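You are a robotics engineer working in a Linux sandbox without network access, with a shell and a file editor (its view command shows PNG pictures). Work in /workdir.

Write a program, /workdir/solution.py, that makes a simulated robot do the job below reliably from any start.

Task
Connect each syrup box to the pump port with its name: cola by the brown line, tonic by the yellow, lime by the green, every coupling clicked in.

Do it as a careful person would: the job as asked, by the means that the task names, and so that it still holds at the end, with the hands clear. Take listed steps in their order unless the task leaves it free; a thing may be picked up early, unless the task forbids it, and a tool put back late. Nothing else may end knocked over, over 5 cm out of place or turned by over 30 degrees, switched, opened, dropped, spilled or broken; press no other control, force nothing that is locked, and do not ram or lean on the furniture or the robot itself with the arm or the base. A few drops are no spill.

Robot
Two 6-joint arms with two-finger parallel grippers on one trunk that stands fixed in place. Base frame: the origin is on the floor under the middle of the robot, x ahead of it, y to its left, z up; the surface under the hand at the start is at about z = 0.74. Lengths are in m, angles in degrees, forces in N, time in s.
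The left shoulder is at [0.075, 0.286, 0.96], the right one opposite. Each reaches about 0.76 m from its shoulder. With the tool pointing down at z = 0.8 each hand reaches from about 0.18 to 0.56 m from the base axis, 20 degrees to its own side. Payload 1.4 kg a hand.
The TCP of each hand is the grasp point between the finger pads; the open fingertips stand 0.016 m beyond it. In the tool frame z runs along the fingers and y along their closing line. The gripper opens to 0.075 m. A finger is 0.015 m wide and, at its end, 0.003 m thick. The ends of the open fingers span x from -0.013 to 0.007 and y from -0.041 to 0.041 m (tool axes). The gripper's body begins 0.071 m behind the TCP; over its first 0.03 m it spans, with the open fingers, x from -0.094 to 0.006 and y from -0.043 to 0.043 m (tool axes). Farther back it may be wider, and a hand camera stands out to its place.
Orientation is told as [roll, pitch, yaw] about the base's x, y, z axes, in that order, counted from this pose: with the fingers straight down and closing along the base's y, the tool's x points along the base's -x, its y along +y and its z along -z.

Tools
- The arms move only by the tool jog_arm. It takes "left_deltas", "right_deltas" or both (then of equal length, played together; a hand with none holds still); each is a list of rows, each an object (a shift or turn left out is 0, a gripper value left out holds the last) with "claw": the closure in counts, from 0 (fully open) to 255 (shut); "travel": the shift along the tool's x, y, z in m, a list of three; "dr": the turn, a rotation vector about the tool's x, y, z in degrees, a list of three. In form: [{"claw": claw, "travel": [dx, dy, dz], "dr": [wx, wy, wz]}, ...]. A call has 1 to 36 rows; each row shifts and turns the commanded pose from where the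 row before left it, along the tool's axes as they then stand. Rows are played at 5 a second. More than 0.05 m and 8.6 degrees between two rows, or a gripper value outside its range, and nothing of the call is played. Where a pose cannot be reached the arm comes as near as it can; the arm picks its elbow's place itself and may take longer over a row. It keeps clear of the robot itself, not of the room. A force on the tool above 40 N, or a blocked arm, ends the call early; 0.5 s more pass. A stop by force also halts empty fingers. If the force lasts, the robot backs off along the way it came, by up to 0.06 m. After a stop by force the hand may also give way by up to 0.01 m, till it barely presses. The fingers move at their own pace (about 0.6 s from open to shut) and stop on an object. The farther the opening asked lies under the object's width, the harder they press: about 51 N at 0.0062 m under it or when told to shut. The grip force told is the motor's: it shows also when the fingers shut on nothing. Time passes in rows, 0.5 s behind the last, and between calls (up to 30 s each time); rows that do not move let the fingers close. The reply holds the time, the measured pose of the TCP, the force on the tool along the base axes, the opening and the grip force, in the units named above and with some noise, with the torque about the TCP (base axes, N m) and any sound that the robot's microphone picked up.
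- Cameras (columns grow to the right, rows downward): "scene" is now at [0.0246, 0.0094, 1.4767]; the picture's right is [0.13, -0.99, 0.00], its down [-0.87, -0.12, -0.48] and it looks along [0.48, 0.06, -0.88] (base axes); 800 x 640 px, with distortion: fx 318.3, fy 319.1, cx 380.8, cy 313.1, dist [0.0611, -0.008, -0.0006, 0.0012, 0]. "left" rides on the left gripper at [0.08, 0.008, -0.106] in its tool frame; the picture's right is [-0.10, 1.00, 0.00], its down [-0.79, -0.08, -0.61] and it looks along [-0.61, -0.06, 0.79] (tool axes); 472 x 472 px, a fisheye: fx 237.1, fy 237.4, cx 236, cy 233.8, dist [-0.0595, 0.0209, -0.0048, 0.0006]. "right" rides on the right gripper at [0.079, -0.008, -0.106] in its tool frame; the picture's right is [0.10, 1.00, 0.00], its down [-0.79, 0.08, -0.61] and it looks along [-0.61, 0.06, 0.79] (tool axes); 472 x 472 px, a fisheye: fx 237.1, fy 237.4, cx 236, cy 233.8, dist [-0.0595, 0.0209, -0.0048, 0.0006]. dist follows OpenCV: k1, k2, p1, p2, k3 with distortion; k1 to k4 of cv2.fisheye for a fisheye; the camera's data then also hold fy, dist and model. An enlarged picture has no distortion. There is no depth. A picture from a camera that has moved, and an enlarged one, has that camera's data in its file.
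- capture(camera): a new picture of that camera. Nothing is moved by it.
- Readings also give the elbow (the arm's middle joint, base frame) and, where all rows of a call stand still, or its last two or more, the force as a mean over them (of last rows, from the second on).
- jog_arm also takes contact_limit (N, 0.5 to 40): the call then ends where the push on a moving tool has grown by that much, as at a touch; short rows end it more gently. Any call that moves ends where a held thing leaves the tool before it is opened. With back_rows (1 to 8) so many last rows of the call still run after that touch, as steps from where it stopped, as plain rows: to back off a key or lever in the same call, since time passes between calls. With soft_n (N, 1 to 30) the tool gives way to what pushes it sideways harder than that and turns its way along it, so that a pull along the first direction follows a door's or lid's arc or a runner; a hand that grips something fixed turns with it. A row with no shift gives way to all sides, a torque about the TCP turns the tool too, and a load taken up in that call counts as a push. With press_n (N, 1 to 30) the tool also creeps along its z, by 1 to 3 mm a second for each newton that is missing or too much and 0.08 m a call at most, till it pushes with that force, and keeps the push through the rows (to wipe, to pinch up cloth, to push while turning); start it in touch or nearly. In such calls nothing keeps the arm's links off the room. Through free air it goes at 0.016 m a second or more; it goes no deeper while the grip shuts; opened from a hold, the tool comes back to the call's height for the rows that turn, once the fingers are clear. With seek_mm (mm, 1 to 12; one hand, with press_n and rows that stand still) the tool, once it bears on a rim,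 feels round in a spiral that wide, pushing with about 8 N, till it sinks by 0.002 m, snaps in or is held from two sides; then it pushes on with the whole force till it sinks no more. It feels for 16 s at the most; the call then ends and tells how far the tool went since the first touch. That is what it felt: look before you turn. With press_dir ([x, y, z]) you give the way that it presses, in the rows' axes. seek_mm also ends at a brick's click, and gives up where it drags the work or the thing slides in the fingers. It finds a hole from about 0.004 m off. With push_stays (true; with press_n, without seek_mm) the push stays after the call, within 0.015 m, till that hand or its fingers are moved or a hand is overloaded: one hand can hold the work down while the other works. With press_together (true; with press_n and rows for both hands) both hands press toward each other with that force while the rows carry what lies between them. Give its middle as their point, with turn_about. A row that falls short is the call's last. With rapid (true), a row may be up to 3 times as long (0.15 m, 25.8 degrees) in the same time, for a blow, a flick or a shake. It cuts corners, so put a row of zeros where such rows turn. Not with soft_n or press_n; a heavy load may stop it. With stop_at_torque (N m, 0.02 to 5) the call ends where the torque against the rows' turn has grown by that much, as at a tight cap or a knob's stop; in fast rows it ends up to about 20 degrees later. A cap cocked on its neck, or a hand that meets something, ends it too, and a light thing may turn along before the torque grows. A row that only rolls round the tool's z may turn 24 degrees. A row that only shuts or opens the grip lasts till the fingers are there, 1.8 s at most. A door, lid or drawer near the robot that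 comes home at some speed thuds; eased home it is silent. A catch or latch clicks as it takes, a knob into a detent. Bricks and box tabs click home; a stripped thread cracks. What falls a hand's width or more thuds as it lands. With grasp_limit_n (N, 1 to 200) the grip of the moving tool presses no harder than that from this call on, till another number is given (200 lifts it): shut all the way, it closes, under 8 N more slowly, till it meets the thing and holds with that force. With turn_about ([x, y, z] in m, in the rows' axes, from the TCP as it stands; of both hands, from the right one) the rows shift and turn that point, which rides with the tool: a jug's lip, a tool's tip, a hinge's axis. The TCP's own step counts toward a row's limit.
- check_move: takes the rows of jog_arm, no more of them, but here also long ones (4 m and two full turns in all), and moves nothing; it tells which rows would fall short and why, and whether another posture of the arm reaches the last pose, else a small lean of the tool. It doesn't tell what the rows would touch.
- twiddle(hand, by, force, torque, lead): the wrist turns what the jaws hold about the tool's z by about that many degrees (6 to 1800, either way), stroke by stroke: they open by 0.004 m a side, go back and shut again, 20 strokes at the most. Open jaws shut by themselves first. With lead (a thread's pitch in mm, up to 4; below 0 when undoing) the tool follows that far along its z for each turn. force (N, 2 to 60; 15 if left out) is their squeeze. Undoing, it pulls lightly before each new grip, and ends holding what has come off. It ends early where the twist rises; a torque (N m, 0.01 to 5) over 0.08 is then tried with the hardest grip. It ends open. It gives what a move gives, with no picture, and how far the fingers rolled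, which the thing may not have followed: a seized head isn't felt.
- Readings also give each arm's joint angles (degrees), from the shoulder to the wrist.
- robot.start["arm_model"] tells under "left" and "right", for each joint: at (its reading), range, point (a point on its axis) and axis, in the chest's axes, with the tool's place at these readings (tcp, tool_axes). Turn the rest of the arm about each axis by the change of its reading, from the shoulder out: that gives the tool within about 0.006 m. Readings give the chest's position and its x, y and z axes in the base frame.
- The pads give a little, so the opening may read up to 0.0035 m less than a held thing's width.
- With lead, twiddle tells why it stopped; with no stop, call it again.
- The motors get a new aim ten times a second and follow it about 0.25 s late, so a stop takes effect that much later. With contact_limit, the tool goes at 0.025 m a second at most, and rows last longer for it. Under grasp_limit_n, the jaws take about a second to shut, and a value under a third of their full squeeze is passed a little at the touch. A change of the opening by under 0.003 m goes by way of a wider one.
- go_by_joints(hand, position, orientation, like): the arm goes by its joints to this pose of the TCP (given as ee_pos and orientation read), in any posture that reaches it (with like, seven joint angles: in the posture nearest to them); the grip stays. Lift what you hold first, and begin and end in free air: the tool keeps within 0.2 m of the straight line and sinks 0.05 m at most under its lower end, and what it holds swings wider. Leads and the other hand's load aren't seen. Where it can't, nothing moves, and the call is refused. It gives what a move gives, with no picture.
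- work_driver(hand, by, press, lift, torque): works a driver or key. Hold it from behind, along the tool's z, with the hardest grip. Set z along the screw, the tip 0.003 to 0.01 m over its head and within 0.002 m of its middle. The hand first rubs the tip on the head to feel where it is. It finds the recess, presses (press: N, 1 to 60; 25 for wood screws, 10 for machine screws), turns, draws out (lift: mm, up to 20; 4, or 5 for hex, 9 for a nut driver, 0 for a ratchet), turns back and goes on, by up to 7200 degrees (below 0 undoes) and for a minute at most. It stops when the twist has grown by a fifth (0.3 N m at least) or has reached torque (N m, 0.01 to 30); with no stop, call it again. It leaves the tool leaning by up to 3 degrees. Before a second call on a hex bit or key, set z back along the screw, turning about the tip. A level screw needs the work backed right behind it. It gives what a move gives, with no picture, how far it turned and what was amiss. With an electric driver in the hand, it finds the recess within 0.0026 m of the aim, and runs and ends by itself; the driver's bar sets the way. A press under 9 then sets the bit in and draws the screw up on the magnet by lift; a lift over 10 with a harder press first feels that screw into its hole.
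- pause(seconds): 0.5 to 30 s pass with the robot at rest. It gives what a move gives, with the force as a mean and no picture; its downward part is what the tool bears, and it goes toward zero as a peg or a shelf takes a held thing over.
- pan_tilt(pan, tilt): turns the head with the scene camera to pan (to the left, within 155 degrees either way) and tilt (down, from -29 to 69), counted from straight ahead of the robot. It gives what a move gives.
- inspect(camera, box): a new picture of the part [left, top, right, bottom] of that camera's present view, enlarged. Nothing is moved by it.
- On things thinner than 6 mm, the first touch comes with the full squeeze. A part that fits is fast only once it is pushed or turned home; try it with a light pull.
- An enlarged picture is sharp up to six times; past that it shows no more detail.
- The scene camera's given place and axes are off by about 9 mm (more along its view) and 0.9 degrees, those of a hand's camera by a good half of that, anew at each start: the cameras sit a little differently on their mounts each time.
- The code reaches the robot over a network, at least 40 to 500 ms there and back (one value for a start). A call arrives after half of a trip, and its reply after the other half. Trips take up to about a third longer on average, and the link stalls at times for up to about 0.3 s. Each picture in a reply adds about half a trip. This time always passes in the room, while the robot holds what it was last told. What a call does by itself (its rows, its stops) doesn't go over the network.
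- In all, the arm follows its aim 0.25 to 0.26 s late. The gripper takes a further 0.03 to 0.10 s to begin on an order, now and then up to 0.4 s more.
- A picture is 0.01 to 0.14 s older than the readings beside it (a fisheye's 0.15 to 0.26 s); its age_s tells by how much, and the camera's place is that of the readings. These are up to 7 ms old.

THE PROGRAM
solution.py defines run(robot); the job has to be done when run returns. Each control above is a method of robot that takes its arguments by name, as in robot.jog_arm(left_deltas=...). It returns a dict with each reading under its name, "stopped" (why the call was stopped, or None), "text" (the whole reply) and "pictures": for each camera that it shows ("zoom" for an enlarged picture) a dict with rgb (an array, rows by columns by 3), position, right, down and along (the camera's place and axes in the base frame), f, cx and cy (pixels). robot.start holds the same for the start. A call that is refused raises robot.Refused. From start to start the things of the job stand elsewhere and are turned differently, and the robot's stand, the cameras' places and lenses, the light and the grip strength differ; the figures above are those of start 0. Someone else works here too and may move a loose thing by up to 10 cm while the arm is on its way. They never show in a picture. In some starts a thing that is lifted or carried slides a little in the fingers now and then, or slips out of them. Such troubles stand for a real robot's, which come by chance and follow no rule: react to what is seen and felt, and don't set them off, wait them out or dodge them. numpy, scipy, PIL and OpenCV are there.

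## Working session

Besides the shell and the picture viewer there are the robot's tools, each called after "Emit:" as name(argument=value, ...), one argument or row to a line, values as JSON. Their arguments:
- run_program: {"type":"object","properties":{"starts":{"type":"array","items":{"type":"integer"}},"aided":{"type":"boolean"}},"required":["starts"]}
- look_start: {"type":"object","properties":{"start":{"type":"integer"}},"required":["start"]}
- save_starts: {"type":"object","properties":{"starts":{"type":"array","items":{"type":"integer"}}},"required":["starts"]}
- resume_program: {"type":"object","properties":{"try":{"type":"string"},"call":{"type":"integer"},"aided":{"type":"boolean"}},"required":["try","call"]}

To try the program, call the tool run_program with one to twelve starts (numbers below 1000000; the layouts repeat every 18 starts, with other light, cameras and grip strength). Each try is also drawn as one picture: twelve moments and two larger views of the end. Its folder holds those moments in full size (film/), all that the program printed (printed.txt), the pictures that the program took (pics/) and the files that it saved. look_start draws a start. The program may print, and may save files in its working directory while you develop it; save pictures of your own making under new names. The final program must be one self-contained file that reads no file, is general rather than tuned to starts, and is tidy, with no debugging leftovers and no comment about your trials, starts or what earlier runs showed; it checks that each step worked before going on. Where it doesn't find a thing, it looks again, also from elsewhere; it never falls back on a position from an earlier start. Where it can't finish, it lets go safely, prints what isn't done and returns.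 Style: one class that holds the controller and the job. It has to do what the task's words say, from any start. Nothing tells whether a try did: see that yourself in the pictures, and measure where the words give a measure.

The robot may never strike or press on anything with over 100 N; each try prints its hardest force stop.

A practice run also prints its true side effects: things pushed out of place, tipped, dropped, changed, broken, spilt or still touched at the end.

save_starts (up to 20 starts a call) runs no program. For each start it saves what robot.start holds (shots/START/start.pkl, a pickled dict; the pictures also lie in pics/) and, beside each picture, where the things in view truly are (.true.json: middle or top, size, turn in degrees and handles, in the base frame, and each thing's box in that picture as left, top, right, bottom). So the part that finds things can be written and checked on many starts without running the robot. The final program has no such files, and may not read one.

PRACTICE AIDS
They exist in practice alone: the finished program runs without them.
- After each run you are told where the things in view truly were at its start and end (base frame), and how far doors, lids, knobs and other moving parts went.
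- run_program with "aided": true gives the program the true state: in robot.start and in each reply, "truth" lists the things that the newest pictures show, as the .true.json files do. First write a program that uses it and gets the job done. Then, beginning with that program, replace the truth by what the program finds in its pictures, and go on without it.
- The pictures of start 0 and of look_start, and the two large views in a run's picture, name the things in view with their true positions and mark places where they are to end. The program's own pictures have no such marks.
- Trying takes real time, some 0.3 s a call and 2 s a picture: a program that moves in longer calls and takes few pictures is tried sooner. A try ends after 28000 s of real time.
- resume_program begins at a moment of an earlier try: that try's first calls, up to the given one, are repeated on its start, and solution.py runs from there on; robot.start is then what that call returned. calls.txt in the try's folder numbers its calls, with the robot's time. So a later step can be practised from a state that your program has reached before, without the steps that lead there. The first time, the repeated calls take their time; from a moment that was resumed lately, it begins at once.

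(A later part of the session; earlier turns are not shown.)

```bash
cd /workdir; sed -n 1,220p src/d_job.py
```

```text
# ---------------------------------------------------------------- the job

class Setback(Exception):
    """A step did not work, so the coupling has to be tried afresh."""


class LineFitter:
    """Controls the arms and connects the lines, one coupling at a time."""

    HEAD_POSES = ((5, 60), (-20, 64), (30, 64), (5, 45))
    PARKING = {"left": (0.27, 0.46, 0.99), "right": (0.27, -0.42, 0.99)}
    READY = {"left": (0.31, 0.2, 0.9), "right": (0.31, -0.2, 0.9)}
    CARRY_HEIGHT = 0.87
    TRIES = 5

    def __init__(self, robot):
        self.robot, self.reply = robot, robot.start
        self.arms = {hand: self.describe_arm(hand) for hand in HANDS}
        self.arm = self.arms["left"]
        self.head, self.head_picture = None, None
        self.ports, self.plugged = {}, set()
        self.overview, self.lines = None, {}
        self.lying, self.held = None, None

    def describe_arm(self, hand):
        start = self.robot.start
        tool = pose(start[hand + "_ee_pos"], turn(*start[hand + "_orientation"]) @ FINGERS_DOWN)
        chain, lens = arm_chain(start, hand), start["pictures"][hand]
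        seed = solve_joints(chain, tool_pose(self.READY[hand], 20), np.radians(start[hand + "_joint angles"])[JOINTS])
        return SimpleNamespace(hand=hand, chain=chain, seed=seed, aim=tool, lens=lens, lags=np.radians(FRICTION_LAGS),
                               mount=inverse(tool) @ camera_pose(lens), mount_error=None, shift=np.zeros(3))

    # ------------------------------------------------------------ moving the arm at work

    def tool(self):
        return pose(self.reply[self.arm.hand + "_ee_pos"], turn(*self.reply[self.arm.hand + "_orientation"]) @ FINGERS_DOWN)

    def width(self):
        return self.reply[self.arm.hand + "_width"]

    def joints(self, goal):
        joints = solve_joints(self.arm.chain, goal, self.arm.seed)
        if joints is None:
            raise Setback("a pose was out of reach")
        return joints

    def command(self, joints):
        """The tool's pose at joint angles, kept inside their ranges."""
        low, high = self.arm.chain.limits.T
        return forward(self.arm.chain, np.clip(joints, low + 0.035, high - 0.035))[0]

    def play(self, poses, width=None, step=0.04, rest=1):
        """Commands the poses in turn, and the opening if one is given. Tells whether a snap was heard."""
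        arm, path = self.arm, [self.arm.aim]
        for start, goal in itertools.pairwise([arm.aim, *poses]):
            way = offset(start, goal)
            count = int(np.ceil(max(np.linalg.norm(way[:3]) / step, np.degrees(np.linalg.norm(way[3:])) / 7.5, 1)))
            path += [self.command(self.joints(nudged(start, way * (k + 1) / count))) for k in range(count)]
        rows, arm.aim, snapped = rows_along(path + rest * path[-1:]), path[-1], False
        if width is not None:
            rows[0]["claw"] = int(round(255 * (1 - width / FULL_OPENING)))
        for first in range(0, len(rows), 36):
            self.reply = self.robot.jog_arm(**{arm.hand + "_deltas": rows[first:first + 36]})
            snapped = snapped or "snap" in self.reply["text"]
            if self.reply["stopped"] or "out of reach" in self.reply["text"]:
                arm.aim = self.tool()
                if snapped:
                    break
                raise Setback(self.reply["stopped"] or "a pose was out of reach")
        return snapped

    def lag(self, change):
        """How far each joint's command has to lead it, for a change of its angle."""
        backward, onward = self.arm.lags
        return (backward + onward + np.clip(change / np.radians(0.3), -1, 1) * (onward - backward)) / 2

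    def reach(self, goal, via=(), width=None, step=0.012):
        """Brings the tool itself to goal, allowing for the joints' friction and sag, and learns these anew."""
        before, wanted = self.joints(via[-1] if via else self.tool()), self.joints(goal)
        self.play([*via, self.command(wanted + self.lag(wanted - before))], width, step, rest=1)
        after = self.joints(self.tool())
        lead, moved = self.joints(self.arm.aim) - after, np.abs(after - before) > np.radians(2.5 if via else 0.8)
        surprise = lead - np.where(moved, self.lag(after - before), np.clip(lead, *self.arm.lags))
        onward = np.where(moved, after > before, surprise > 0)
        self.arm.lags += np.clip(surprise, -0.025, 0.025) * np.where([~onward, onward], 0.7, 0.35)

    def park(self):
        """Lifts the hand clear and takes it out of the head camera's way."""
        tool, parking = self.tool(), tool_pose(self.PARKING[self.arm.hand])
        if tool[2, 3] < 0.89:
            with contextlib.suppress(Setback):
                self.play([pose([min(0.0, 0.4 - tool[0, 3]) / 2, 0, 0.92 - tool[2, 3]]) @ self.arm.aim], rest=0)
        like = np.insert(np.degrees(self.joints(parking)), 2, 0).tolist()
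        self.reply = self.robot.go_by_joints(hand=self.arm.hand, position=parking[:3, 3].tolist(), orientation=[0, 0, 0], like=like)
        self.arm.aim = self.tool() if self.reply["stopped"] else parking

    # ------------------------------------------------------------ looking

    def look_down(self, head, x_range, y_range):
        """An enlarged picture of a part of the table, taken with the head at a pan and tilt."""
        if head != self.head:
            self.reply = self.robot.pan_tilt(pan=head[0], tilt=head[1])
            self.head, self.head_picture = head, self.robot.capture(camera="scene")["pictures"]["scene"]
        picture = self.head_picture
        corners = apply(inverse(camera_pose(picture)), list(itertools.product(x_range, y_range, (TABLE, TABLE + 0.06))))
        pixels = np.clip(project(picture, corners), 0, picture["rgb"].shape[1::-1])
        return self.robot.inspect(camera="scene", box=[int(v) for v in (*pixels.min(axis=0), *pixels.max(axis=0))])["pictures"]["zoom"]

    def look_ahead(self, point, half_size):
        """An enlarged picture from the hand around a point of the tool's frame, and the camera's pose."""
        column, row = project(self.arm.lens, apply(inverse(self.arm.mount), point))[0]
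        box = np.clip([column - half_size, row - half_size, column + half_size, row + half_size], 0, self.arm.lens["rgb"].shape[0])
        picture = self.robot.inspect(camera=self.arm.hand, box=[int(v) for v in box])["pictures"]["zoom"]
        tool, error = self.tool(), np.eye(4) if self.arm.mount_error is None else self.arm.mount_error
        return picture, tool @ inverse(error) @ inverse(tool) @ camera_pose(picture)

    def calibrate(self):
        """Learns from the open fingers where the hand's camera truly sits."""
        self.play([tool_pose(self.READY[self.arm.hand])], FULL_OPENING, rest=2)
        picture, camera = self.look_ahead(FINGER_CORNER, 85)
        expected = inverse(camera) @ self.tool()
        seen, score, found = find_fingers(picture, expected, self.width())
        if found > 0.4:
            self.arm.mount_error = inverse(expected) @ seen

    def survey(self):
        """Finds the free ports and reads their names."""
        for head in self.HEAD_POSES:
            seen = {}
            for y_range in ((-0.05, 0.48), (-0.36, 0.14)):
                for fit, kind, name, port in find_ports(self.look_down(head, (0.42, 0.68), y_range)):
                    if fit > seen.get((kind, name), (0.7,))[0]:
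                        seen[kind, name] = (fit, port)
            self.ports.update({key: port for key, (_, port) in seen.items() if key not in self.plugged})
            if len(self.plugged | set(seen)) == len(BODIES) * len(LINES):
                break
        for kind in BODIES:
            row = [key for key in self.ports if key[0] == kind]
            if len(row) > 1:
                self.ports.update(zip(row, lined_up([self.ports[key] for key in row])))

    def solids(self):
        return [solid for key, port in self.ports.items() for solid in port_solids(key[0], port, key in self.plugged)]

    def partner(self, key):
        return next(kind for kind in BODIES if kind != key[0]), key[1]

    def look_over(self, head):
        self.overview = self.look_down(head, (0.17, 0.66), (-0.45, 0.55))
        self.lines = line_images(self.overview, self.solids())

    def loose_end(self, key):
        """The pose of the coupling on the table that belongs in a port."""
        port, partner = self.ports[key], self.ports[self.partner(key)]
        wanted = 1 if self.partner(key) in self.plugged else 2

        def detour(coupling):
            return np.linalg.norm((coupling - port)[:2, 3]) - np.linalg.norm((coupling - partner)[:2, 3])

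        for head, least in zip(self.HEAD_POSES, (0.65, 0.6, 0.45, 0.3)):
            self.look_over(head)
            ends = [end for score, end in find_couplings(self.overview, self.lines[LINES[key[1]]]) if score > least][:wanted]
            if len(ends) == wanted or ends and detour(ends[0]) < 0:
                return min(ends, key=detour)
        raise Setback("the coupling was not to be seen")

    # ------------------------------------------------------------ taking up and laying down

    def margin(self, arm, goal, rise=0.0):
        """By how many degrees all joints stay inside their ranges at a pose of the tool, and so much above it."""
        margins = []
        for height in {0.0, rise}:
            joints = solve_joints(arm.chain, pose([0, 0, height]) @ goal, arm.seed)
            if joints is None:
                return -180
            margins += [joints - arm.chain.limits[:, 0], arm.chain.limits[:, 1] - joints]
        return np.degrees(np.min(margins))

    def clutter(self, points, colours=LINES.values()):
        """The share of the points at which a line lies."""
        return np.max([values_at(self.overview, self.lines[colour], points) for colour in colours], axis=0).mean()

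    def passable(self, arm, tool):
        """Whether an arm gets down to a pose, with some room to spare, without meeting the robot itself."""
        path = [arm.aim] + [pose([-0.012, 0, height]) @ tool for height in (0.12, 0.06, 0)]
        return "short by" not in self.robot.check_move(**{arm.hand + "_deltas": rows_along(path)})["text"]

    def choose_grip(self, coupling, port):
        """The arm and grip to take a coupling with; its plugs tells whether it will do for the port."""
        solids, choices = self.solids(), []
        for style in itertools.product((30, 22, 15, 0), (0, 8, -8, 15, -15), SKEWS, (0, 180), (0.008, 0.004)):
            grip = make_grip(style[0], style[1], style[2] + style[3], style[4])
            cost = grip.cost + 20 * (not grip.plugs) + 20 * self.clutter(apply(coupling, grip.swept))
            choices += [(cost + 5 * abs(port[1, 3] - self.READY[hand][1]), hand, grip) for hand in HANDS]
        for _, hand, grip in sorted(choices, key=lambda choice: choice[0]):
            arm, tool, seated = self.arms[hand], coupling @ grip.tool, port @ pose([-BODY_LENGTH / 2, 0, 0]) @ inverse(grip.held)
            if clearance(apply(tool, hand_points(grip.width)), solids) > 0.003 and self.margin(arm, tool, 0.125) > 6 \
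                    and (not grip.plugs or self.margin(arm, seated, 0.03) > 12) and self.passable(arm, tool):
                return arm, grip
        raise Setback("the coupling lay out of reach")

    def locate(self, colour, coupling, window):
        """Sees from the hand where exactly a coupling lies."""
        half_size = 50 + 1000 * window
        picture, camera = self.look_ahead(apply(inverse(self.tool()), coupling[:3, 3]), half_size)
        seen, score, found = find_lying_coupling(picture, colour, inverse(camera) @ coupling, window)
        if score < 0.28 or found < 0.3:
            raise Setback("the coupling was not where it had been seen")
        return camera @ seen

    def pick(self, colour, coupling, grip):
        """Takes a coupling from the table."""
        if self.arm.mount_error is None:
            self.calibrate()
        self.reach(pose([0, 0, 0.06]) @ coupling @ grip.tool, [pose([0, 0, 0.12]) @ coupling @ grip.tool], grip.width, step=0.04)
        seen = self.locate(colour, coupling, 0.035)
        self.arm.shift = np.clip((seen - coupling)[:3, 3], -0.015, 0.015)
        for height in (0.024, 0, 0, 0):
```

```bash
cd /workdir; sed -n 220,430p src/d_job.py; cat src/e_dev.py; cat build.sh
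```

```text
        for height in (0.024, 0, 0, 0):
            self.reach(pose([0, 0, height]) @ seen @ grip.tool)
            seen = self.locate(colour, seen, 0.008)
            miss = apply(inverse(seen) @ self.tool(), FINGER_CORNER) - apply(grip.tool, FINGER_CORNER)
            if (np.abs(miss) < [0.003, 0.003, 0.0015]).all():
                break
        else:
            if (np.abs(miss) > [0.006, 0.006, 0.004]).any():
                raise Setback("the fingers did not get round the coupling")
        self.play([], 0, rest=6)
        self.lying, self.held = seen, grip.held @ pose(-miss * [1, 0, 1])
        if not 0.0145 < self.width() < 0.0185:
            raise Setback("the fingers did not hold the coupling squarely")

    def lift(self):
        """The poses that raise the held coupling, first drawing it out from under whatever is over it."""
        coupling = self.tool() @ self.held
        over = apply(pose(-self.arm.shift) @ coupling, list(itertools.product((0, 0.016, NOSE_TIP), (-0.009, 0.009), (0.02, 0.04))))
        back = -0.025 * coupling[:3, 0] * [1, 1, 0] * (clearance(over, self.solids()) < 0.008)
        rise = self.CARRY_HEIGHT - coupling[2, 3]
        return [pose(back + [0, 0, height]) @ self.arm.aim for height in (min(rise, 0.008), rise)]

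    def lay(self, coupling):
        """Puts the held coupling down at a pose."""
        tool = coupling @ inverse(self.held)
        self.reach(pose([0, 0, 0.001]) @ tool, self.lift() + [pose([0, 0, self.CARRY_HEIGHT - coupling[2, 3]]) @ tool], step=0.025)
        self.let_go()

    def let_go(self):
        self.held = None
        with contextlib.suppress(Setback):
            self.play([], max(self.width(), BODY_WIDTH) + 0.012, rest=3)
            self.play([pose([0, 0, 0.04]) @ self.arm.aim @ pose([0, 0, -0.02])], step=0.02, rest=0)

    def better_place(self, key):
        """A free place, in reach, at which the held coupling would point more nearly at its port."""
        port, solids = self.ports[key], self.solids()
        side = np.sign(self.ports[self.partner(key)][1, 3] - port[1, 3])
        away = (90 - side * (heading(self.lying) - heading(port))) % 360 - 90
        others = [colour for name, colour in LINES.items() if name != key[1]]
        outline = np.array(list(itertools.product(np.arange(-0.03, 0.031, 0.005), np.arange(-0.02, 0.021, 0.005), [0])))
        target, places = apply(port, [-0.13, 0, 0]), []
        for angle, x, y in itertools.product(np.linspace(np.clip(away, -45, 45), away, 5), *2 * [np.arange(-0.08, 0.081, 0.02)]):
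            place = pose(self.lying[:3, 3] + [x, y, 0], turn(yaw=heading(port) - side * angle))
            unshifted = pose(-self.arm.shift) @ place
            cost = abs(angle) / 10 + 10 * np.linalg.norm((place[:3, 3] - target)[:2]) + 5 * np.hypot(x, y)
            places.append((cost + 20 * self.clutter(apply(unshifted, outline), others), place, unshifted))
        for _, place, unshifted in sorted(places, key=lambda choice: choice[0]):
            points = np.vstack([apply(unshifted @ inverse(self.held), hand_points(0.03)), apply(unshifted, outline)])
            if clearance(points, solids) > 0.02 and self.margin(self.arm, place @ inverse(self.held), 0.125) > 3:
                return place
        return self.lying

    # ------------------------------------------------------------ plugging in

    def before(self, port, gap, rise=0.0):
        """The tool's pose that holds the coupling's nose at a gap in front of a port."""
        return port @ pose([-gap - NOSE_TIP, 0, rise]) @ inverse(self.held)

    def depth(self, port):
        """How far the held coupling's nose is inside a port."""
        return apply(inverse(port) @ self.tool() @ self.held, [NOSE_TIP, 0, 0])[0]

    def see_held(self, colour):
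        """Sees how the coupling lies in the fingers. Gives the picture and the camera's pose."""
        picture, camera = self.look_ahead(FINGER_CORNER - [0.012, 0, 0], 45)
        for window in (0.004, 0.01):
            seen, score, found = find_held_coupling(picture, colour, inverse(camera) @ self.tool() @ self.held, window)
            if score > 0.35 and found > 0.45:
                self.held = inverse(self.tool()) @ camera @ seen
                return picture, camera
        raise Setback("the coupling was not to be seen in the fingers")

    def unhidden(self, picture, camera):
        tool = inverse(camera) @ self.tool()
        return clear_of_hand(picture, tool @ pose([0, self.held[1, 3], 0]), BODY_WIDTH, tool @ self.held)

    def see_station(self, key, port):
        """The pose of a port, from all that the hand sees of it and its neighbours, or None."""
        places = np.array([apply(inverse(self.ports[key]), other[:3, 3])[1] for (kind, _), other in self.ports.items() if kind == key[0]])
        if key[0] == "pump":
            places = np.round(places / 0.08) * 0.08
        picture, camera = self.look_ahead(apply(inverse(self.tool()), apply(port, [0, places.mean() / 2, 0])), 110)
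        seen, hole, found, score = find_station(picture, key[0], places, inverse(camera) @ port, self.unhidden(picture, camera))
        return camera @ seen if hole > 0.55 and found > 0.45 else None

    def find_port(self, key):
        """Carries the coupling to its port and looks down at that from beside it."""
        port, via = pose(self.arm.shift) @ self.ports[key], self.lift()
        side = np.sign(self.lying[1, 3] - self.ports[self.partner(key)][1, 3])
        for aside in (0.035, -0.035, 0.06):
            lookout = self.before(port @ pose([0, side * aside, 0]), 0.025, self.CARRY_HEIGHT - port[2, 3])
            if self.margin(self.arm, lookout) > 5:
                self.reach(lookout, via, step=0.035)
                seen, via = self.see_station(key, port), []
                if seen is not None:
                    return seen
        raise Setback("the port was not where it had been seen")

    def line_up(self, key, port):
        """Brings the nose close in front of a port, and gives the port's pose as seen from there."""
        for gap in (0.024, 0.036, 0.024, 0.036):
            self.reach(self.before(port, gap, -0.002), step=0.018)
            picture, camera = self.see_held(LINES[key[1]])
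            seen, score, found = find_hole(picture, inverse(camera) @ port, 0.008, self.unhidden(picture, camera))
            if score > 0.5 and found > 0.5:
                port = camera @ seen
                error = offset(self.before(port, gap, -0.002), self.tool())
                if np.linalg.norm(error[:3]) < 0.01 and np.linalg.norm(error[3:]) < np.radians(5):
                    return port
        raise Setback("the hole was not to be seen")

    def bear(self, port, forces, step, depth=None):
        """Pushes the coupling into a port with each of the forces in turn. Tells whether it snapped in."""
        depth = self.depth(port) if depth is None else depth
        joints = self.joints(self.before(port, -depth))
        onward = self.joints(self.before(port, -depth - 0.01)) - joints
        tool, jacobian = forward(self.arm.chain, joints)
        lever = apply(tool @ self.held, [NOSE_TIP, 0, 0]) - tool[:3, 3]
        give = jacobian.T @ np.r_[port[:3, 0], np.cross(lever, port[:3, 0])] / STIFFNESS
        return self.play([self.command(joints + self.lag(onward * np.sign(force)) + force * give) for force in forces], step=step)

    def draw_out(self, port):
        """Pulls lightly at the coupling. Tells whether it came out."""
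        for force in (0, -3, -6, -9):
            self.bear(port, [force], 0.02)
            if self.depth(port) < 0:
                return True
        return False

    def push_home(self, port):
        """Enters the hole and pushes, leaning a little each way if need be. Tells whether the coupling snapped in."""
        self.reach(self.before(port, -0.002), step=0.008)
        if self.bear(port, (1, 2, 3, 4, 5, 6, 7, 8), 0.012):
            return True
        for pitch, yaw in ((0, 0), (0, 0), (0, 3), (0, -3), (3, 0), (-3, 0)):
            if self.depth(port) < 0.003:
                break
            forces = (10, 13, 16, 19, 22, 24, 24, 18, 12, 6)
            if self.bear(port @ pose(rotation=turn(0, pitch, yaw)), forces, 0.045, self.depth(port) + 0.005):
                return True
        return False

    def holds(self, port):
        """Whether the coupling withstands a light pull."""
        seated = self.depth(port)
        self.bear(port, (2, 0, -3, -6), 0.03)
        return self.depth(port) > seated - 0.014

    def plug(self, key):
        """Pushes the held coupling into its port till it clicks and holds."""
        port = self.find_port(key)
        for _ in range(3):
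            port = self.line_up(key, port)
            if self.push_home(port) and self.holds(port):
                self.bear(port, [0], 0.03)
                self.plugged.add(key)
                slide = pose([max(self.depth(port) - NOSE_LENGTH, 0), 0, 0])
                self.ports.update({other: self.ports[other] @ slide for other in self.ports if other == key or other[0] == key[0] == "pump"})
                return self.let_go()
            if not self.draw_out(port):
                raise Setback("the coupling stuck")
        raise Setback("the coupling did not click in")

    # ------------------------------------------------------------ the whole job

    def attempt(self, key):
        coupling = self.loose_end(key)
        self.arm, grip = self.choose_grip(coupling, self.ports[key])
        self.pick(LINES[key[1]], coupling, grip)
        if grip.plugs:
            self.plug(key)
        else:
            self.lay(self.better_place(key))

    def clear_away(self):
        """Puts down what the hand still holds and parks it."""
        if self.held is not None and self.width() > 0.005 and (self.tool() @ self.held)[2, 3] > self.lying[2, 3] + 0.015:
            with contextlib.suppress(Setback):
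                self.lay(self.lying)
        if self.held is not None:
            self.let_go()
        self.park()

    def connect(self, key):
        for _ in range(self.TRIES):
            try:
                self.attempt(key)
            except Setback as setback:
                print(f"{key[1]} {key[0]}: {setback}")
            self.clear_away()
            if key in self.plugged:
                return

    def order(self):
        return sorted((key for key in self.ports if self.partner(key) in self.ports),
                      key=lambda key: (key[0] == "box", abs(self.ports[key][1, 3] - np.mean([p[1, 3] for (k, _), p in self.ports.items() if k != key[0]]))))

    def run(self):
        for self.arm in self.arms.values():
            self.play([tool_pose(self.PARKING[self.arm.hand])], rest=0)
        self.survey()
        for key in self.order():
            self.connect(key)
        for kind, name in itertools.product(BODIES, LINES):
            if (kind, name) not in self.plugged:
                print(f"Not done: the {LINES[name]} line is not connected to the {name} {kind} port.")


def run(robot):
    LineFitter(robot).run()


# ---- development logging
import pickle, time, traceback
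np.set_printoptions(precision=3, suppress=True, linewidth=200)
LOG = open('log.txt', 'w'); REC = []; CUR = [None]
def log(*a): print(*a, file=LOG, flush=True)
def mm(v): return (np.asarray(v) * [1e3, 1e3, 1e3, 57.3, 57.3, 57.3][:len(v)]).round(1)
def ang(f): return Rotation.from_matrix(f[:3, :3]).as_euler('xyz', degrees=True).round(1)
def packed(a):
    if isinstance(a, dict) and 'rgb' in a: return {**a, 'rgb': cv2.imencode('.png', a['rgb'])[1], 'packed': True}
    return a
def wrap_vision(name, show, keep=lambda a: a):
    f = globals()[name]
    def g(*a):
        t0 = time.process_time(); r = f(*a); m = CUR[0]
        REC.append(dict(fn=name, args=[packed(x) for x in keep(a)], out=r, t=m.reply['t'], key=getattr(m, 'key', None), tool=m.tool(), width=m.width(), held=m.held, hand=m.arm.hand))
        log(f'  #{len(REC)-1} {name}', show(a, r), '%.1fs' % (time.process_time() - t0)); return r
    globals()[name] = g
wrap_vision('find_fingers', lambda a, r: (mm(offset(a[1], r[0])), np.round(r[1:], 2)))
wrap_vision('find_lying_coupling', lambda a, r: (a[3], mm(offset(a[2], r[0])), np.round(r[1:], 2)))
wrap_vision('find_held_coupling', lambda a, r: (a[3], mm(offset(a[2], r[0])), np.round(r[1:], 2)))
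wrap_vision('find_hole', lambda a, r: (mm(offset(a[1], r[0])[:3]), np.round(r[1:], 2)))
wrap_vision('find_station', lambda a, r: (mm(offset(a[3], r[0])), np.round(r[1:], 2)))
wrap_vision('find_ports', lambda a, r: [(round(float(f), 2), k, n, p[:2, 3].round(3).tolist()) for f, k, n, p in r if f > .55])
wrap_vision('find_couplings', lambda a, r: [(round(float(s), 2), p[:2, 3].round(3).tolist(), int(heading(p))) for s, p in r[:3]], lambda a: a[:1])
class Dev(LineFitter):
    def play(self, poses, width=None, step=0.04, rest=1):
        try: return super().play(poses, width, step, rest)
        finally:
            extra = [l for l in self.reply['text'].split('\n') if not l.startswith(('left_', 'right_', 't:', 'chest', 'head', 'stops so')) and 'joints allow' not in l]
            if extra: log('   !', self.reply['t'], extra)
            if width == 0: log('  grip', self.width(), self.reply[self.arm.hand + '_finger_force'])
    def reach(self, goal, via=(), width=None, step=0.012):
        q0 = self.joints(self.tool()); super().reach(goal, via, width, step); q = self.joints(self.tool())
        log('    reach err', mm((self.tool() - goal)[:3, 3]), 'moved', np.degrees(q - q0).round(0), 'miss', np.degrees(self.joints(goal) - q).round(1), 't', self.reply['t'])
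    def passable(self, arm, tool):
        path = [arm.aim] + [pose([-0.012, 0, height]) @ tool for height in (0.12, 0.06, 0)]
        r = super().passable(arm, tool)
        if not r or not getattr(self, 'told', 0): self.told = 1; log('   check', r, self.robot.check_move(**{arm.hand + "_deltas": rows_along(path)})["text"][:300].replace('\n', ' | '))
        return r
    def order(self):
        k = 'AUHT'[int(self.robot.start['pictures']['scene']['f'] * 10) % 4]
        text = dict(A='pC pL pT bL bT bC', U='pC pL bL bT pT bC', H='pC pL bL pT bT bC', T='pC bL bT bC pL pT')[k]; print('order', k); log('order', k)
        return [({'p': 'pump', 'b': 'box'}[w[0]], {n[0]: n for n in LINES}[w[1]]) for w in text.split()]
    def bear(self, port, forces, step, depth=None):
        r = super().bear(port, forces, step, depth); c = inverse(port) @ self.tool() @ self.held
        log('    bear', max(forces, key=abs), 'tip', mm(apply(c, [NOSE_TIP, 0, 0])), ang(c), 'SNAP' * r); return r
    def choose_grip(self, coupling, port):
        t0 = time.process_time(); arm, g = super().choose_grip(coupling, port)
        log('  grip choice', arm.hand, 'rpy', ang(g.tool @ pose(rotation=FINGERS_DOWN)), 'w %.3f' % g.width, g.plugs, 'clutter %.2f' % self.clutter(apply(coupling, g.swept)), 'margin %.0f' % self.margin(arm, coupling @ g.tool), '%.1fs' % (time.process_time() - t0)); return arm, g
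    def attempt(self, key):
        self.key = key; log('==', key, 't', self.reply['t']); self.count = getattr(self, 'count', 0) + 1
        try: super().attempt(key)
        except Setback as e: log('  SETBACK', e, 't', self.reply['t']); raise
    def lay(self, c): log('  lay', c[:3, 3], heading(c)); super().lay(c)
def run(robot):
    m = CUR[0] = Dev(robot)
    try: m.run()
    except Exception: log(traceback.format_exc()); print(traceback.format_exc()[-600:])
    finally: pickle.dump(REC, open('rec.pkl', 'wb')); print('attempts', getattr(m, 'count', 0), 'plugged', len(m.plugged), 't', m.reply['t'])
#!/bin/sh
cd /workdir; cat src/a_geom.py > solution.py; printf '\n\n' >> solution.py; cat src/b_vis.py src/c_scene.py src/d_job.py >> solution.py
[ "$1" = final ] || cat src/e_dev.py >> solution.py
python3 -m py_compile solution.py; rm -rf __pycache__
```

```bash
cd /workdir; ls tools runs; cat tools/lib.py tools/ed.py tools/summ.py tools/lg.sh tools/ov.py tools/sh.py tools/fake.py
```

```text
runs:
002_start10
003_start10
004_start10
005_start10
006_start10
007_start0
007_start13
008_start0
009_start0
010_start0
011_start18
011_start21
011_start23
011_start27
011_start29
011_start35
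012_start0
012_start13
013_start0
013_start11
013_start14
013_start16
013_start17
013_start18
013_start3
013_start36
013_start5
013_start54
013_start7
013_start9
014_start17
015_start36
016_start18
017_start7
018_start16

tools:
base.py
col.py
crop.py
ed.py
fake.py
kin.py
kin_cls.py
lg.sh
lib.py
m1.py
mkres.py
mont.py
ov.py
recm.py
sh.py
starts.py
summ.py
t1.py
t10.py
t11.py
t12.py
t13.py
t14.py
t15.py
t16.py
t17.py
t2.py
t3.py
t4.py
t5.py
t6.py
t7.py
t8.py
t9.py
xp.py
import pickle,glob,sys,time
def load_src(ns):
    for f in sorted(glob.glob('/workdir/src/[a-d]_*.py')): exec(compile(open(f).read(),f,'exec'),ns)
load_src(globals())
np.set_printoptions(precision=4,suppress=True,linewidth=200)
def draw(pic,frame,pts,im=None,col=(255,0,255),S=1):
    if im is None: im=cv2.resize(pic['rgb'][:,:,::-1],None,fx=S,fy=S,interpolation=cv2.INTER_CUBIC)
    for p in project(pic,apply(frame,pts)): cv2.circle(im,tuple(int(v) for v in np.rint(((p+.5)*S-.5)*16)),12,col,-1,cv2.LINE_AA,4)
    return im
def grid(ims,cols,out='/workdir/v/a.png',H=None):
    if H: ims=[cv2.resize(i,(i.shape[1]*H//i.shape[0],H),interpolation=cv2.INTER_AREA) for i in ims]
    h=max(i.shape[0] for i in ims);w=max(i.shape[1] for i in ims)
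    ims=[np.pad(i,((0,h-i.shape[0]),(0,w-i.shape[1]),(0,0))) for i in ims]
    while len(ims)%cols: ims.append(ims[0]*0)
    cv2.imwrite(out,np.vstack([np.hstack(ims[r:r+cols]) for r in range(0,len(ims),cols)]))
def label(im,t): cv2.putText(im,t,(3,16),0,.55,(255,255,0),1,cv2.LINE_AA); return im
def ang(f): return Rotation.from_matrix(f[:3,:3]).as_euler('xyz',degrees=True).round(1)
def rec(r): return pickle.load(open(glob.glob(f'/workdir/runs/{r}/rec.pkl')[0],'rb'))
def unpack(a):
    return {**a,'rgb':cv2.imdecode(a['rgb'],1)} if isinstance(a,dict) and a.get('packed') else a
def recs(r):
    R=pickle.load(open(glob.glob(f'/workdir/runs/{r}/rec.pkl')[0],'rb'))
    for x in R: x['args']=[unpack(a) for a in x['args']]
    return R
def topdown(pic,pitch=.002):
    v=top_view(pic,pose([.38,.04,.745]),pic['rgb'][:,:,::-1].copy(),(.26,.46),pitch)[0]
    for x in (.2,.3,.4,.5): cv2.line(v,(0,int((.64-x)/pitch)),(8,int((.64-x)/pitch)),(255,0,255))
    return v
def sub(path, old, new, count=1):
    s=open(path).read(); assert old in s, ('missing', old[:80]); open(path,'w').write(s.replace(old,new) if count==0 else s.replace(old,new,count))
def block(path, start, end, new):
    s=open(path).read(); i=s.index(start); j=s.index(end,i+len(start)) if end else len(s); open(path,'w').write(s[:i]+new+s[j:])
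A,B,C,D,E=('/workdir/src/'+f for f in('a_geom.py','b_vis.py','c_scene.py','d_job.py','e_dev.py'))
import sys,re,glob
for r in sys.argv[1:]:
  for d in sorted(glob.glob(f'/workdir/runs/{r}'),key=lambda d:int(d.split('start')[-1].split('_')[0])):
    out=[];cur=None
    for n,l in enumerate(open(d+'/log.txt'),1):
        if l.startswith('order'): out.append(l.split()[1])
        if l.startswith('=='):
            m=re.match(r"== \('(\w)\w*', '(\w)",l); out.append(f'| {m[1]}{m[2]}@{n}')
        if 'grip choice' in l: out.append(l.split()[2][0].upper()+('' if 'True' in l else '(lay)'))
        if 'SETBACK' in l:
            s=l.split('SETBACK')[1]
            for k,v in (('out of reach','REACH'),('get round','ROUND'),('40 N','F40'),('blocked','BLOCK'),('coupling was not where','LOC'),('port was not','PORT'),('hole was','HOLE'),('in the fingers','HELD'),('not to be seen','UNSEEN'),('squarely','SQUARE'),('click','NOCLICK'),('stuck','STUCK'),('left the','DROP')):
                if k in s: out.append(v);break
            else: out.append(s.strip()[:40])
        if 'SNAP' in l: out.append('ok')
        if 'Traceback' in l: out.append('EXC')
    print(d.split('/')[-1],' '.join(out))
#!/bin/bash
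# lg.sh run range [run range...]
while [ $# -gt 0 ]; do echo "-- $1"; sed -n "$2p" /workdir/runs/$1/log.txt | sed 's/array//g; s/, dtype=float32//; s/  */ /g; s/find_//; s/_coupling//; s/[][(),]//g; s/\. / /g; s/ [0-9.]*s$//' | cut -c1-190; shift 2; done
# ov.py run[:i,j] ... : overview pictures seen from above
exec(open('/workdir/tools/lib.py').read())
ims=[]
for a in sys.argv[2:]:
    r,_,sel=a.partition(':'); R=[(i,x) for i,x in enumerate(recs(r)) if x['fn']=='find_couplings']
    if sel: R=[R[k] for k in eval('['+sel+']')]
    ims+=[label(topdown(x['args'][0]),f"{r} #{i} {x['key'][0]} {x['key'][1]}") for i,x in R]
grid(ims,int(sys.argv[1]))
# sh.py cols size run:i,j ... : recorded pictures with the fitted model
exec(open('/workdir/tools/lib.py').read())
ims=[]
for a in sys.argv[3:]:
    r,_,sel=a.partition(':'); R=recs(r)
    for i in eval('['+sel+']'):
        x=R[i]; pic=x['args'][0]; o=x['out']; fn=x['fn']
        if fn=='find_station': im=draw(pic,o[0],station_edges(*x['args'][1:3])[0]); im[x['args'][4]==0]//=2
        elif fn=='find_hole': im=draw(pic,o[0],hole_edges()[0]); im[x['args'][3]==0]//=2
        elif fn.endswith('_coupling'): im=draw(pic,o[0],coupling_edges(inverse(o[0])[:3,3])[0])
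        elif fn=='find_fingers': im=draw(pic,o[0],finger_edges(x['args'][2])[0])
        else: im=pic['rgb'][:,:,::-1].copy()
        ims.append(label(im,f'{r} #{i}'))
grid(ims,int(sys.argv[1]),H=int(sys.argv[2]))
# a dry run against a robot that replays recorded results, to catch slips in the code
exec(open('/workdir/tools/lib.py').read())
S=pickle.load(open('/workdir/shots/0/start.pkl','rb')); R=recs('012_start0')
class Fake:
    Refused=RuntimeError
    def __init__(s): s.start=S; s.r=dict(S); s.T={h:pose(S[h+'_ee_pos'],turn(*S[h+'_orientation'])@FINGERS_DOWN) for h in HANDS}; s.n=0
    def out(s,text=''):
        for h in HANDS: s.r[h+'_ee_pos']=s.T[h][:3,3]; s.r[h+'_orientation']=Rotation.from_matrix(s.T[h][:3,:3]@FINGERS_DOWN).as_euler('xyz',degrees=True)
        s.r.update(text=text,stopped=None,t=s.r['t']+1); return dict(s.r)
    def jog_arm(s,**k):
        (h,rows),=k.items(); h=h.split('_')[0]; assert 1<=len(rows)<=36; s.n+=len(rows)
        for r in rows:
            assert np.linalg.norm(r['travel'])<=.05 and np.linalg.norm(r['dr'])<=8.6,r
            s.T[h]=nudged(s.T[h],np.r_[r['travel'],np.radians(r['dr'])])
            if 'claw' in r: s.r[h+'_width']=max(.0165,.075*(1-r['claw']/255))
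        return s.out('heard: snap' if sys._getframe(3).f_locals.get('forces',[0])[0]==10 else '')
    def go_by_joints(s,hand,position,orientation,like): s.T[hand]=tool_pose(position); return s.out()
    def check_move(s,**k): return {'text':''}
    def pan_tilt(s,**k): return s.out()
    def capture(s,camera): return S
    def inspect(s,camera,box):
        if camera=='scene':
            s.k=getattr(s,'k',-1)+1; return {'pictures':{'zoom':R[min(s.k,2)]['args'][0]}}
        c=s.T[camera]@inverse(pose(S[camera+'_ee_pos'],turn(*S[camera+'_orientation'])@FINGERS_DOWN))@camera_pose(S['pictures'][camera])
        return {'pictures':{'zoom':{**R[5]['args'][0],'position':c[:3,3],'right':c[:3,0],'down':c[:3,1],'along':c[:3,2]}}}
def find_fingers(p,e,w): return e,1,1
def find_lying_coupling(p,c,e,w): return e,1,1
find_held_coupling=find_lying_coupling
def find_hole(p,e,w,c): return e,1,1
def find_station(p,k,pl,e,c): return e,1,1,1
_fc=find_couplings
def find_couplings(p,i):
    r=_fc(p,i)[:2]; m=CUR[0]; r.sort(key=lambda e:abs(e[1][1,3]-m.ports[m.key][1,3])); return r
import os; os.chdir('/tmp'); exec(open('/workdir/src/e_dev.py').read())
Dev.depth=lambda s,p:.014
f=Fake(); t0=time.time(); run(f); print('rows',f.n,'%.1fs'%(time.time()-t0))
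```

View /workdir/start0/pics/000_scene.png

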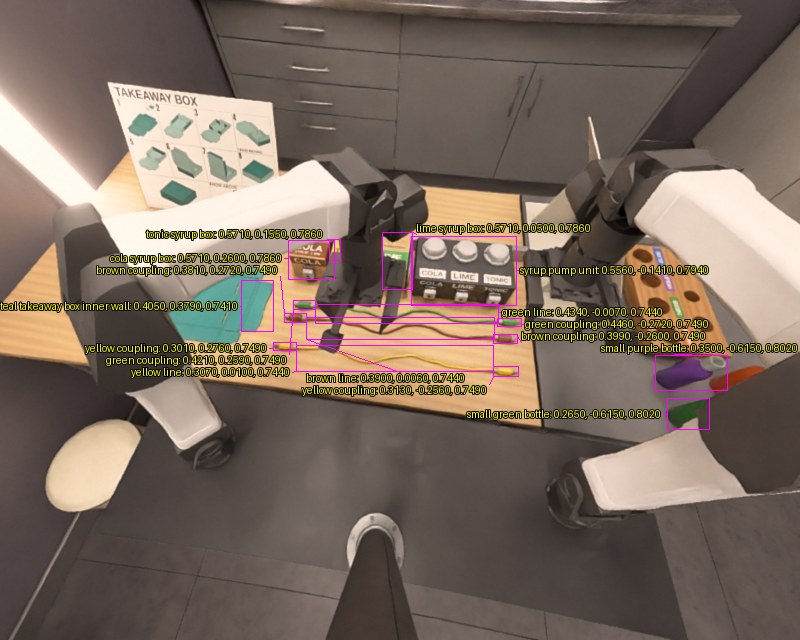

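```bash
cd /workdir; python3 tools/summ.py '013_*'; cat tools/t9.py; cat tools/t17.py; cat tools/starts.py | head -40; python3 tools/ov.py 3 013_start5
```

```text
013_start0 T | pC@4 R ok | bL@30 L ok | bT@52 L ok | bC@73 L ok | pL@96 R ROUND | pL@111 R LOC | pL@121 R ROUND | pL@135 R ROUND | pL@149 R ROUND | pT@163 R F40 | pT@172 R ok
013_start3 U | pC@4 R ok | pL@30 R LOC | pL@36 R LOC | pL@42 R LOC | pL@48 R LOC | pL@54 R LOC | bL@60 L ok | bT@86 L ok | pT@107 R LOC | pT@113 R LOC | pT@119 R LOC | pT@125 R LOC | pT@131 R LOC | bC@137 L ok
013_start5 U | pC@4 R ok | pL@27 R ok | bL@48 L ok | bT@70 L ok | pT@93 R ok | bC@117 L ok
013_start7 U | pC@4 R ok | pL@27 R ok | bL@48 L ok | bT@72 L ok | pT@93 R BLOCK | pT@119 R BLOCK | pT@150 R PORT | pT@169 R PORT | pT@192 R PORT | bC@215 L ok
013_start9 T | pC@4 L ok | bL@30 L ROUND | bL@44 L LOC | bL@52 L ROUND | bL@66 L LOC | bL@72 L LOC | bT@78 L ROUND | bT@92 L ok | bC@113 L ok | pL@140 L ROUND | pL@154 L ROUND | pL@168 L ROUND | pL@182 L ROUND | pL@196 L BLOCK | pT@207 R HOLE | pT@262 R BLOCK | pT@289 R BLOCK | pT@316 R F40 | pT@325 R ok
013_start11 T | pC@4 R HELD | pC@26 R HELD | pC@47 R ok | bL@69 L LOC | bL@76 L ROUND | bL@90 L ROUND | bL@104 L LOC | bL@110 L ok | bT@142 L ok | bC@163 L ok | pL@188 REACH | pL@191 REACH | pL@194 REACH | pL@197 REACH | pL@200 REACH | pT@203 R ok
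013_start14 H | pC@4 REACH | pC@9 REACH | pC@14 REACH | pC@19 REACH | pC@24 REACH | pL@29 R LOC | pL@37 R ok | bL@62 L ok | pT@92 R ok | bT@115 L LOC | bT@125 L LOC | bT@133 L LOC | bT@141 L LOC | bT@149 L LOC | bC@157 R(lay) LOC | bC@165 REACH | bC@170 REACH | bC@175 REACH | bC@180 REACH
013_start16 U | pC@4 L ok | pL@36 R HOLE | pL@85 R LOC | pL@91 R BLOCK | pL@117 R BLOCK | pL@142 R PORT | bL@165 L ok | bT@190 L ok | pT@214 L PORT | pT@230 R ROUND | pT@244 R NOCLICK | pT@291 R LOC | pT@297 R LOC | bC@303 L ROUND | bC@317 L ROUND | bC@331 L ROUND | bC@345 L ROUND | bC@359 L ROUND
013_start17 A | pC@4 L ok | pL@27 R ok | pT@49 R ok | bL@70 L F40 | bL@79 L ROUND | bL@93 L F40 | bL@106 L stopped in row 2 (left hand): the force  | bL@117 L F40 | bT@126 L ROUND | bT@140 L ROUND | bT@154 L ROUND | bT@168 L ROUND | bT@182 L ROUND | bC@196 L ok
013_start18 A | pC@4 R ok | pL@29 R ok | pT@50 R ok | bL@72 L BLOCK | bL@97 L stopped in row 3 (left hand): the force  | bL@119 L stopped in row 4 (left hand): the force  | bL@144 L stopped in row 3 (left hand): the force  | bL@169 L ROUND | bT@183 L ROUND | bT@200 L HOLE | bT@237 L HOLE | bT@268 L BLOCK | bT@306 L F40 | bC@339 L F40 | bC@348 L F40 | bC@357 L ROUND | bC@371 L stopped in row 5 (left hand): the force  | bC@380 L stopped in row 4 (left hand): the force 
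013_start36 T | pC@4 R BLOCK | pC@32 R HOLE | pC@59 R HOLE | pC@86 R HOLE | pC@113 R HOLE | bL@140 L ok | bT@162 L ok | bC@183 L ok | pL@206 R F40 | pL@219 R ROUND | pL@233 R ROUND | pL@247 R ROUND | pL@261 R F40 | pT@270 R ROUND | pT@284 R BLOCK | pT@319 R HOLE | pT@348 R PORT | pT@367 R HOLE
013_start54 U | pC@4 REACH | pC@9 REACH | pC@14 REACH | pC@19 REACH | pC@24 REACH | pL@29 R ok | bL@52 L ok | bT@81 L ok | pT@106 R ok | bC@127 REACH | bC@299 REACH | bC@469 REACH | bC@639 REACH | bC@809 REACH
exec(open('/workdir/tools/lib.py').read())
ims=[]
for r in ['013_start54','013_start14','013_start3','013_start16','013_start9','013_start11']:
    R=[x for x in recs(r) if x['fn']=='find_couplings']
    pic=R[0]['args'][0]; T=tints(pic['rgb'],.7)
    L={k:np.clip(2.5*T[k]-.4,0,1) for k in T}
    print(r,[(k,[round(float(s),2) for s,p in find_couplings(pic,L[k]) if p[0,3]<.5][:3]) for k in L])
    ims.append(np.uint8(255*np.dstack([L[k] for k in ('yellow','green','brown')]))[100:480,100:750])
grid(ims,3,H=270)
exec(open('/workdir/tools/lib.py').read())
from multiprocessing import Pool
cv2.setNumThreads(1)
def job(r):
    R=recs(r); out=[]
    for i,x in enumerate(R):
        if x['fn']=='find_station':
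            pic,kind,places,exp,clear=x['args']; S=BODIES[kind].spacing; places=np.round(places/S)*S
            t=time.process_time(); o=find_station(pic,kind,places,places,exp,clear); t=time.process_time()-t
            # the same with the expectation half a place off
            alt=[np.linalg.norm((find_station(pic,kind,places,places,exp@pose([0,d,0]),clear)[0]-o[0])[:3,3]) for d in (-.03,.03)]
            nxt=[y for y in R[i+1:i+3] if y['fn']=='find_hole' and y['out'][1]>.6 and y['out'][2]>.9]
            def err(f):
                if not nxt: return np.full(3,np.nan)
                return 1e3*offset(camera_pose(pic)@f,camera_pose(nxt[0]['args'][0])@nxt[0]['out'][0])[:3]
            out.append((r,i,kind,o,x['out'][2],err(o[0]),err(x['out'][0]),t,max(alt),places,ang(inverse(exp)@o[0])))
    return out
with Pool(2) as p: res=sum(p.map(job,[d.split('/')[-1] for d in sorted(glob.glob('/workdir/runs/013_*'))],1),[])
np.set_printoptions(precision=2)
for kind in BODIES:
    r=[x for x in res if x[2]==kind]
    print(kind,len(r),'score',np.percentile([x[3][1] for x in r],[0,5,10,50,90]),'found',np.percentile([x[3][2] for x in r],[0,5,10,50,90]),'old',np.percentile([x[4] for x in r],[0,5,10,50,90]))
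    for j in (5,6): a=np.array([x[j] for x in r]); print('  err',np.nanmean(a,0),np.nanstd(a,0))
    print('  angles',np.mean([x[10] for x in r],0),np.std([x[10] for x in r],0),'t',np.mean([x[7] for x in r]),'unstable',[(x[0][9:],x[1],round(x[8],3)) for x in r if x[8]>.01])
ims=[]
for x in sorted(res,key=lambda x:x[3][1]*x[3][2])[:8]:
    pic=recs(x[0])[x[1]]['args'][0]; f=x[3][0]
    ims.append(label(draw(pic,f,station_edges(x[2],x[9],x[9])[0]),f'{x[0][9:]} #{x[1]} {x[3][1]:.2f} {x[3][2]:.2f}'))
grid(ims,4,H=380)
import pickle,json,cv2,numpy as np
ims=[]
for i in range(18):
    s=pickle.load(open(f'shots/{i}/start.pkl','rb'))
    T={}
    for c in ['scene','left','right']:
        for t in json.load(open(f'shots/{i}/pics/000_{c}.true.json'))['things']:
            T[(t['name'],tuple(t['centre']))]=t
    print('---',i,s['left_ee_pos'],s['right_ee_pos'],s['head pan, tilt'],s['chest position'],s['pictures']['scene']['position'],s['pictures']['scene']['f'],s['pictures']['left']['f'])
    for k in sorted(T):
        t=T[k]
        if 'line' in k[0]: continue
        print('  ',k[0],t['centre'],t.get('size') if 'coupling' not in k[0] else '',t.get('yaw'))
    im=s['pictures']['scene']['rgb'][130:450,130:660].copy()
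    cv2.putText(im,str(i),(5,25),0,1,(255,0,0),2)
    ims.append(im)
for j in range(2):
    cv2.imwrite(f'v/starts{j}.png',np.vstack([np.hstack(ims[j*9+r*3:j*9+r*3+3]) for r in range(3)])[:,:,::-1])
```

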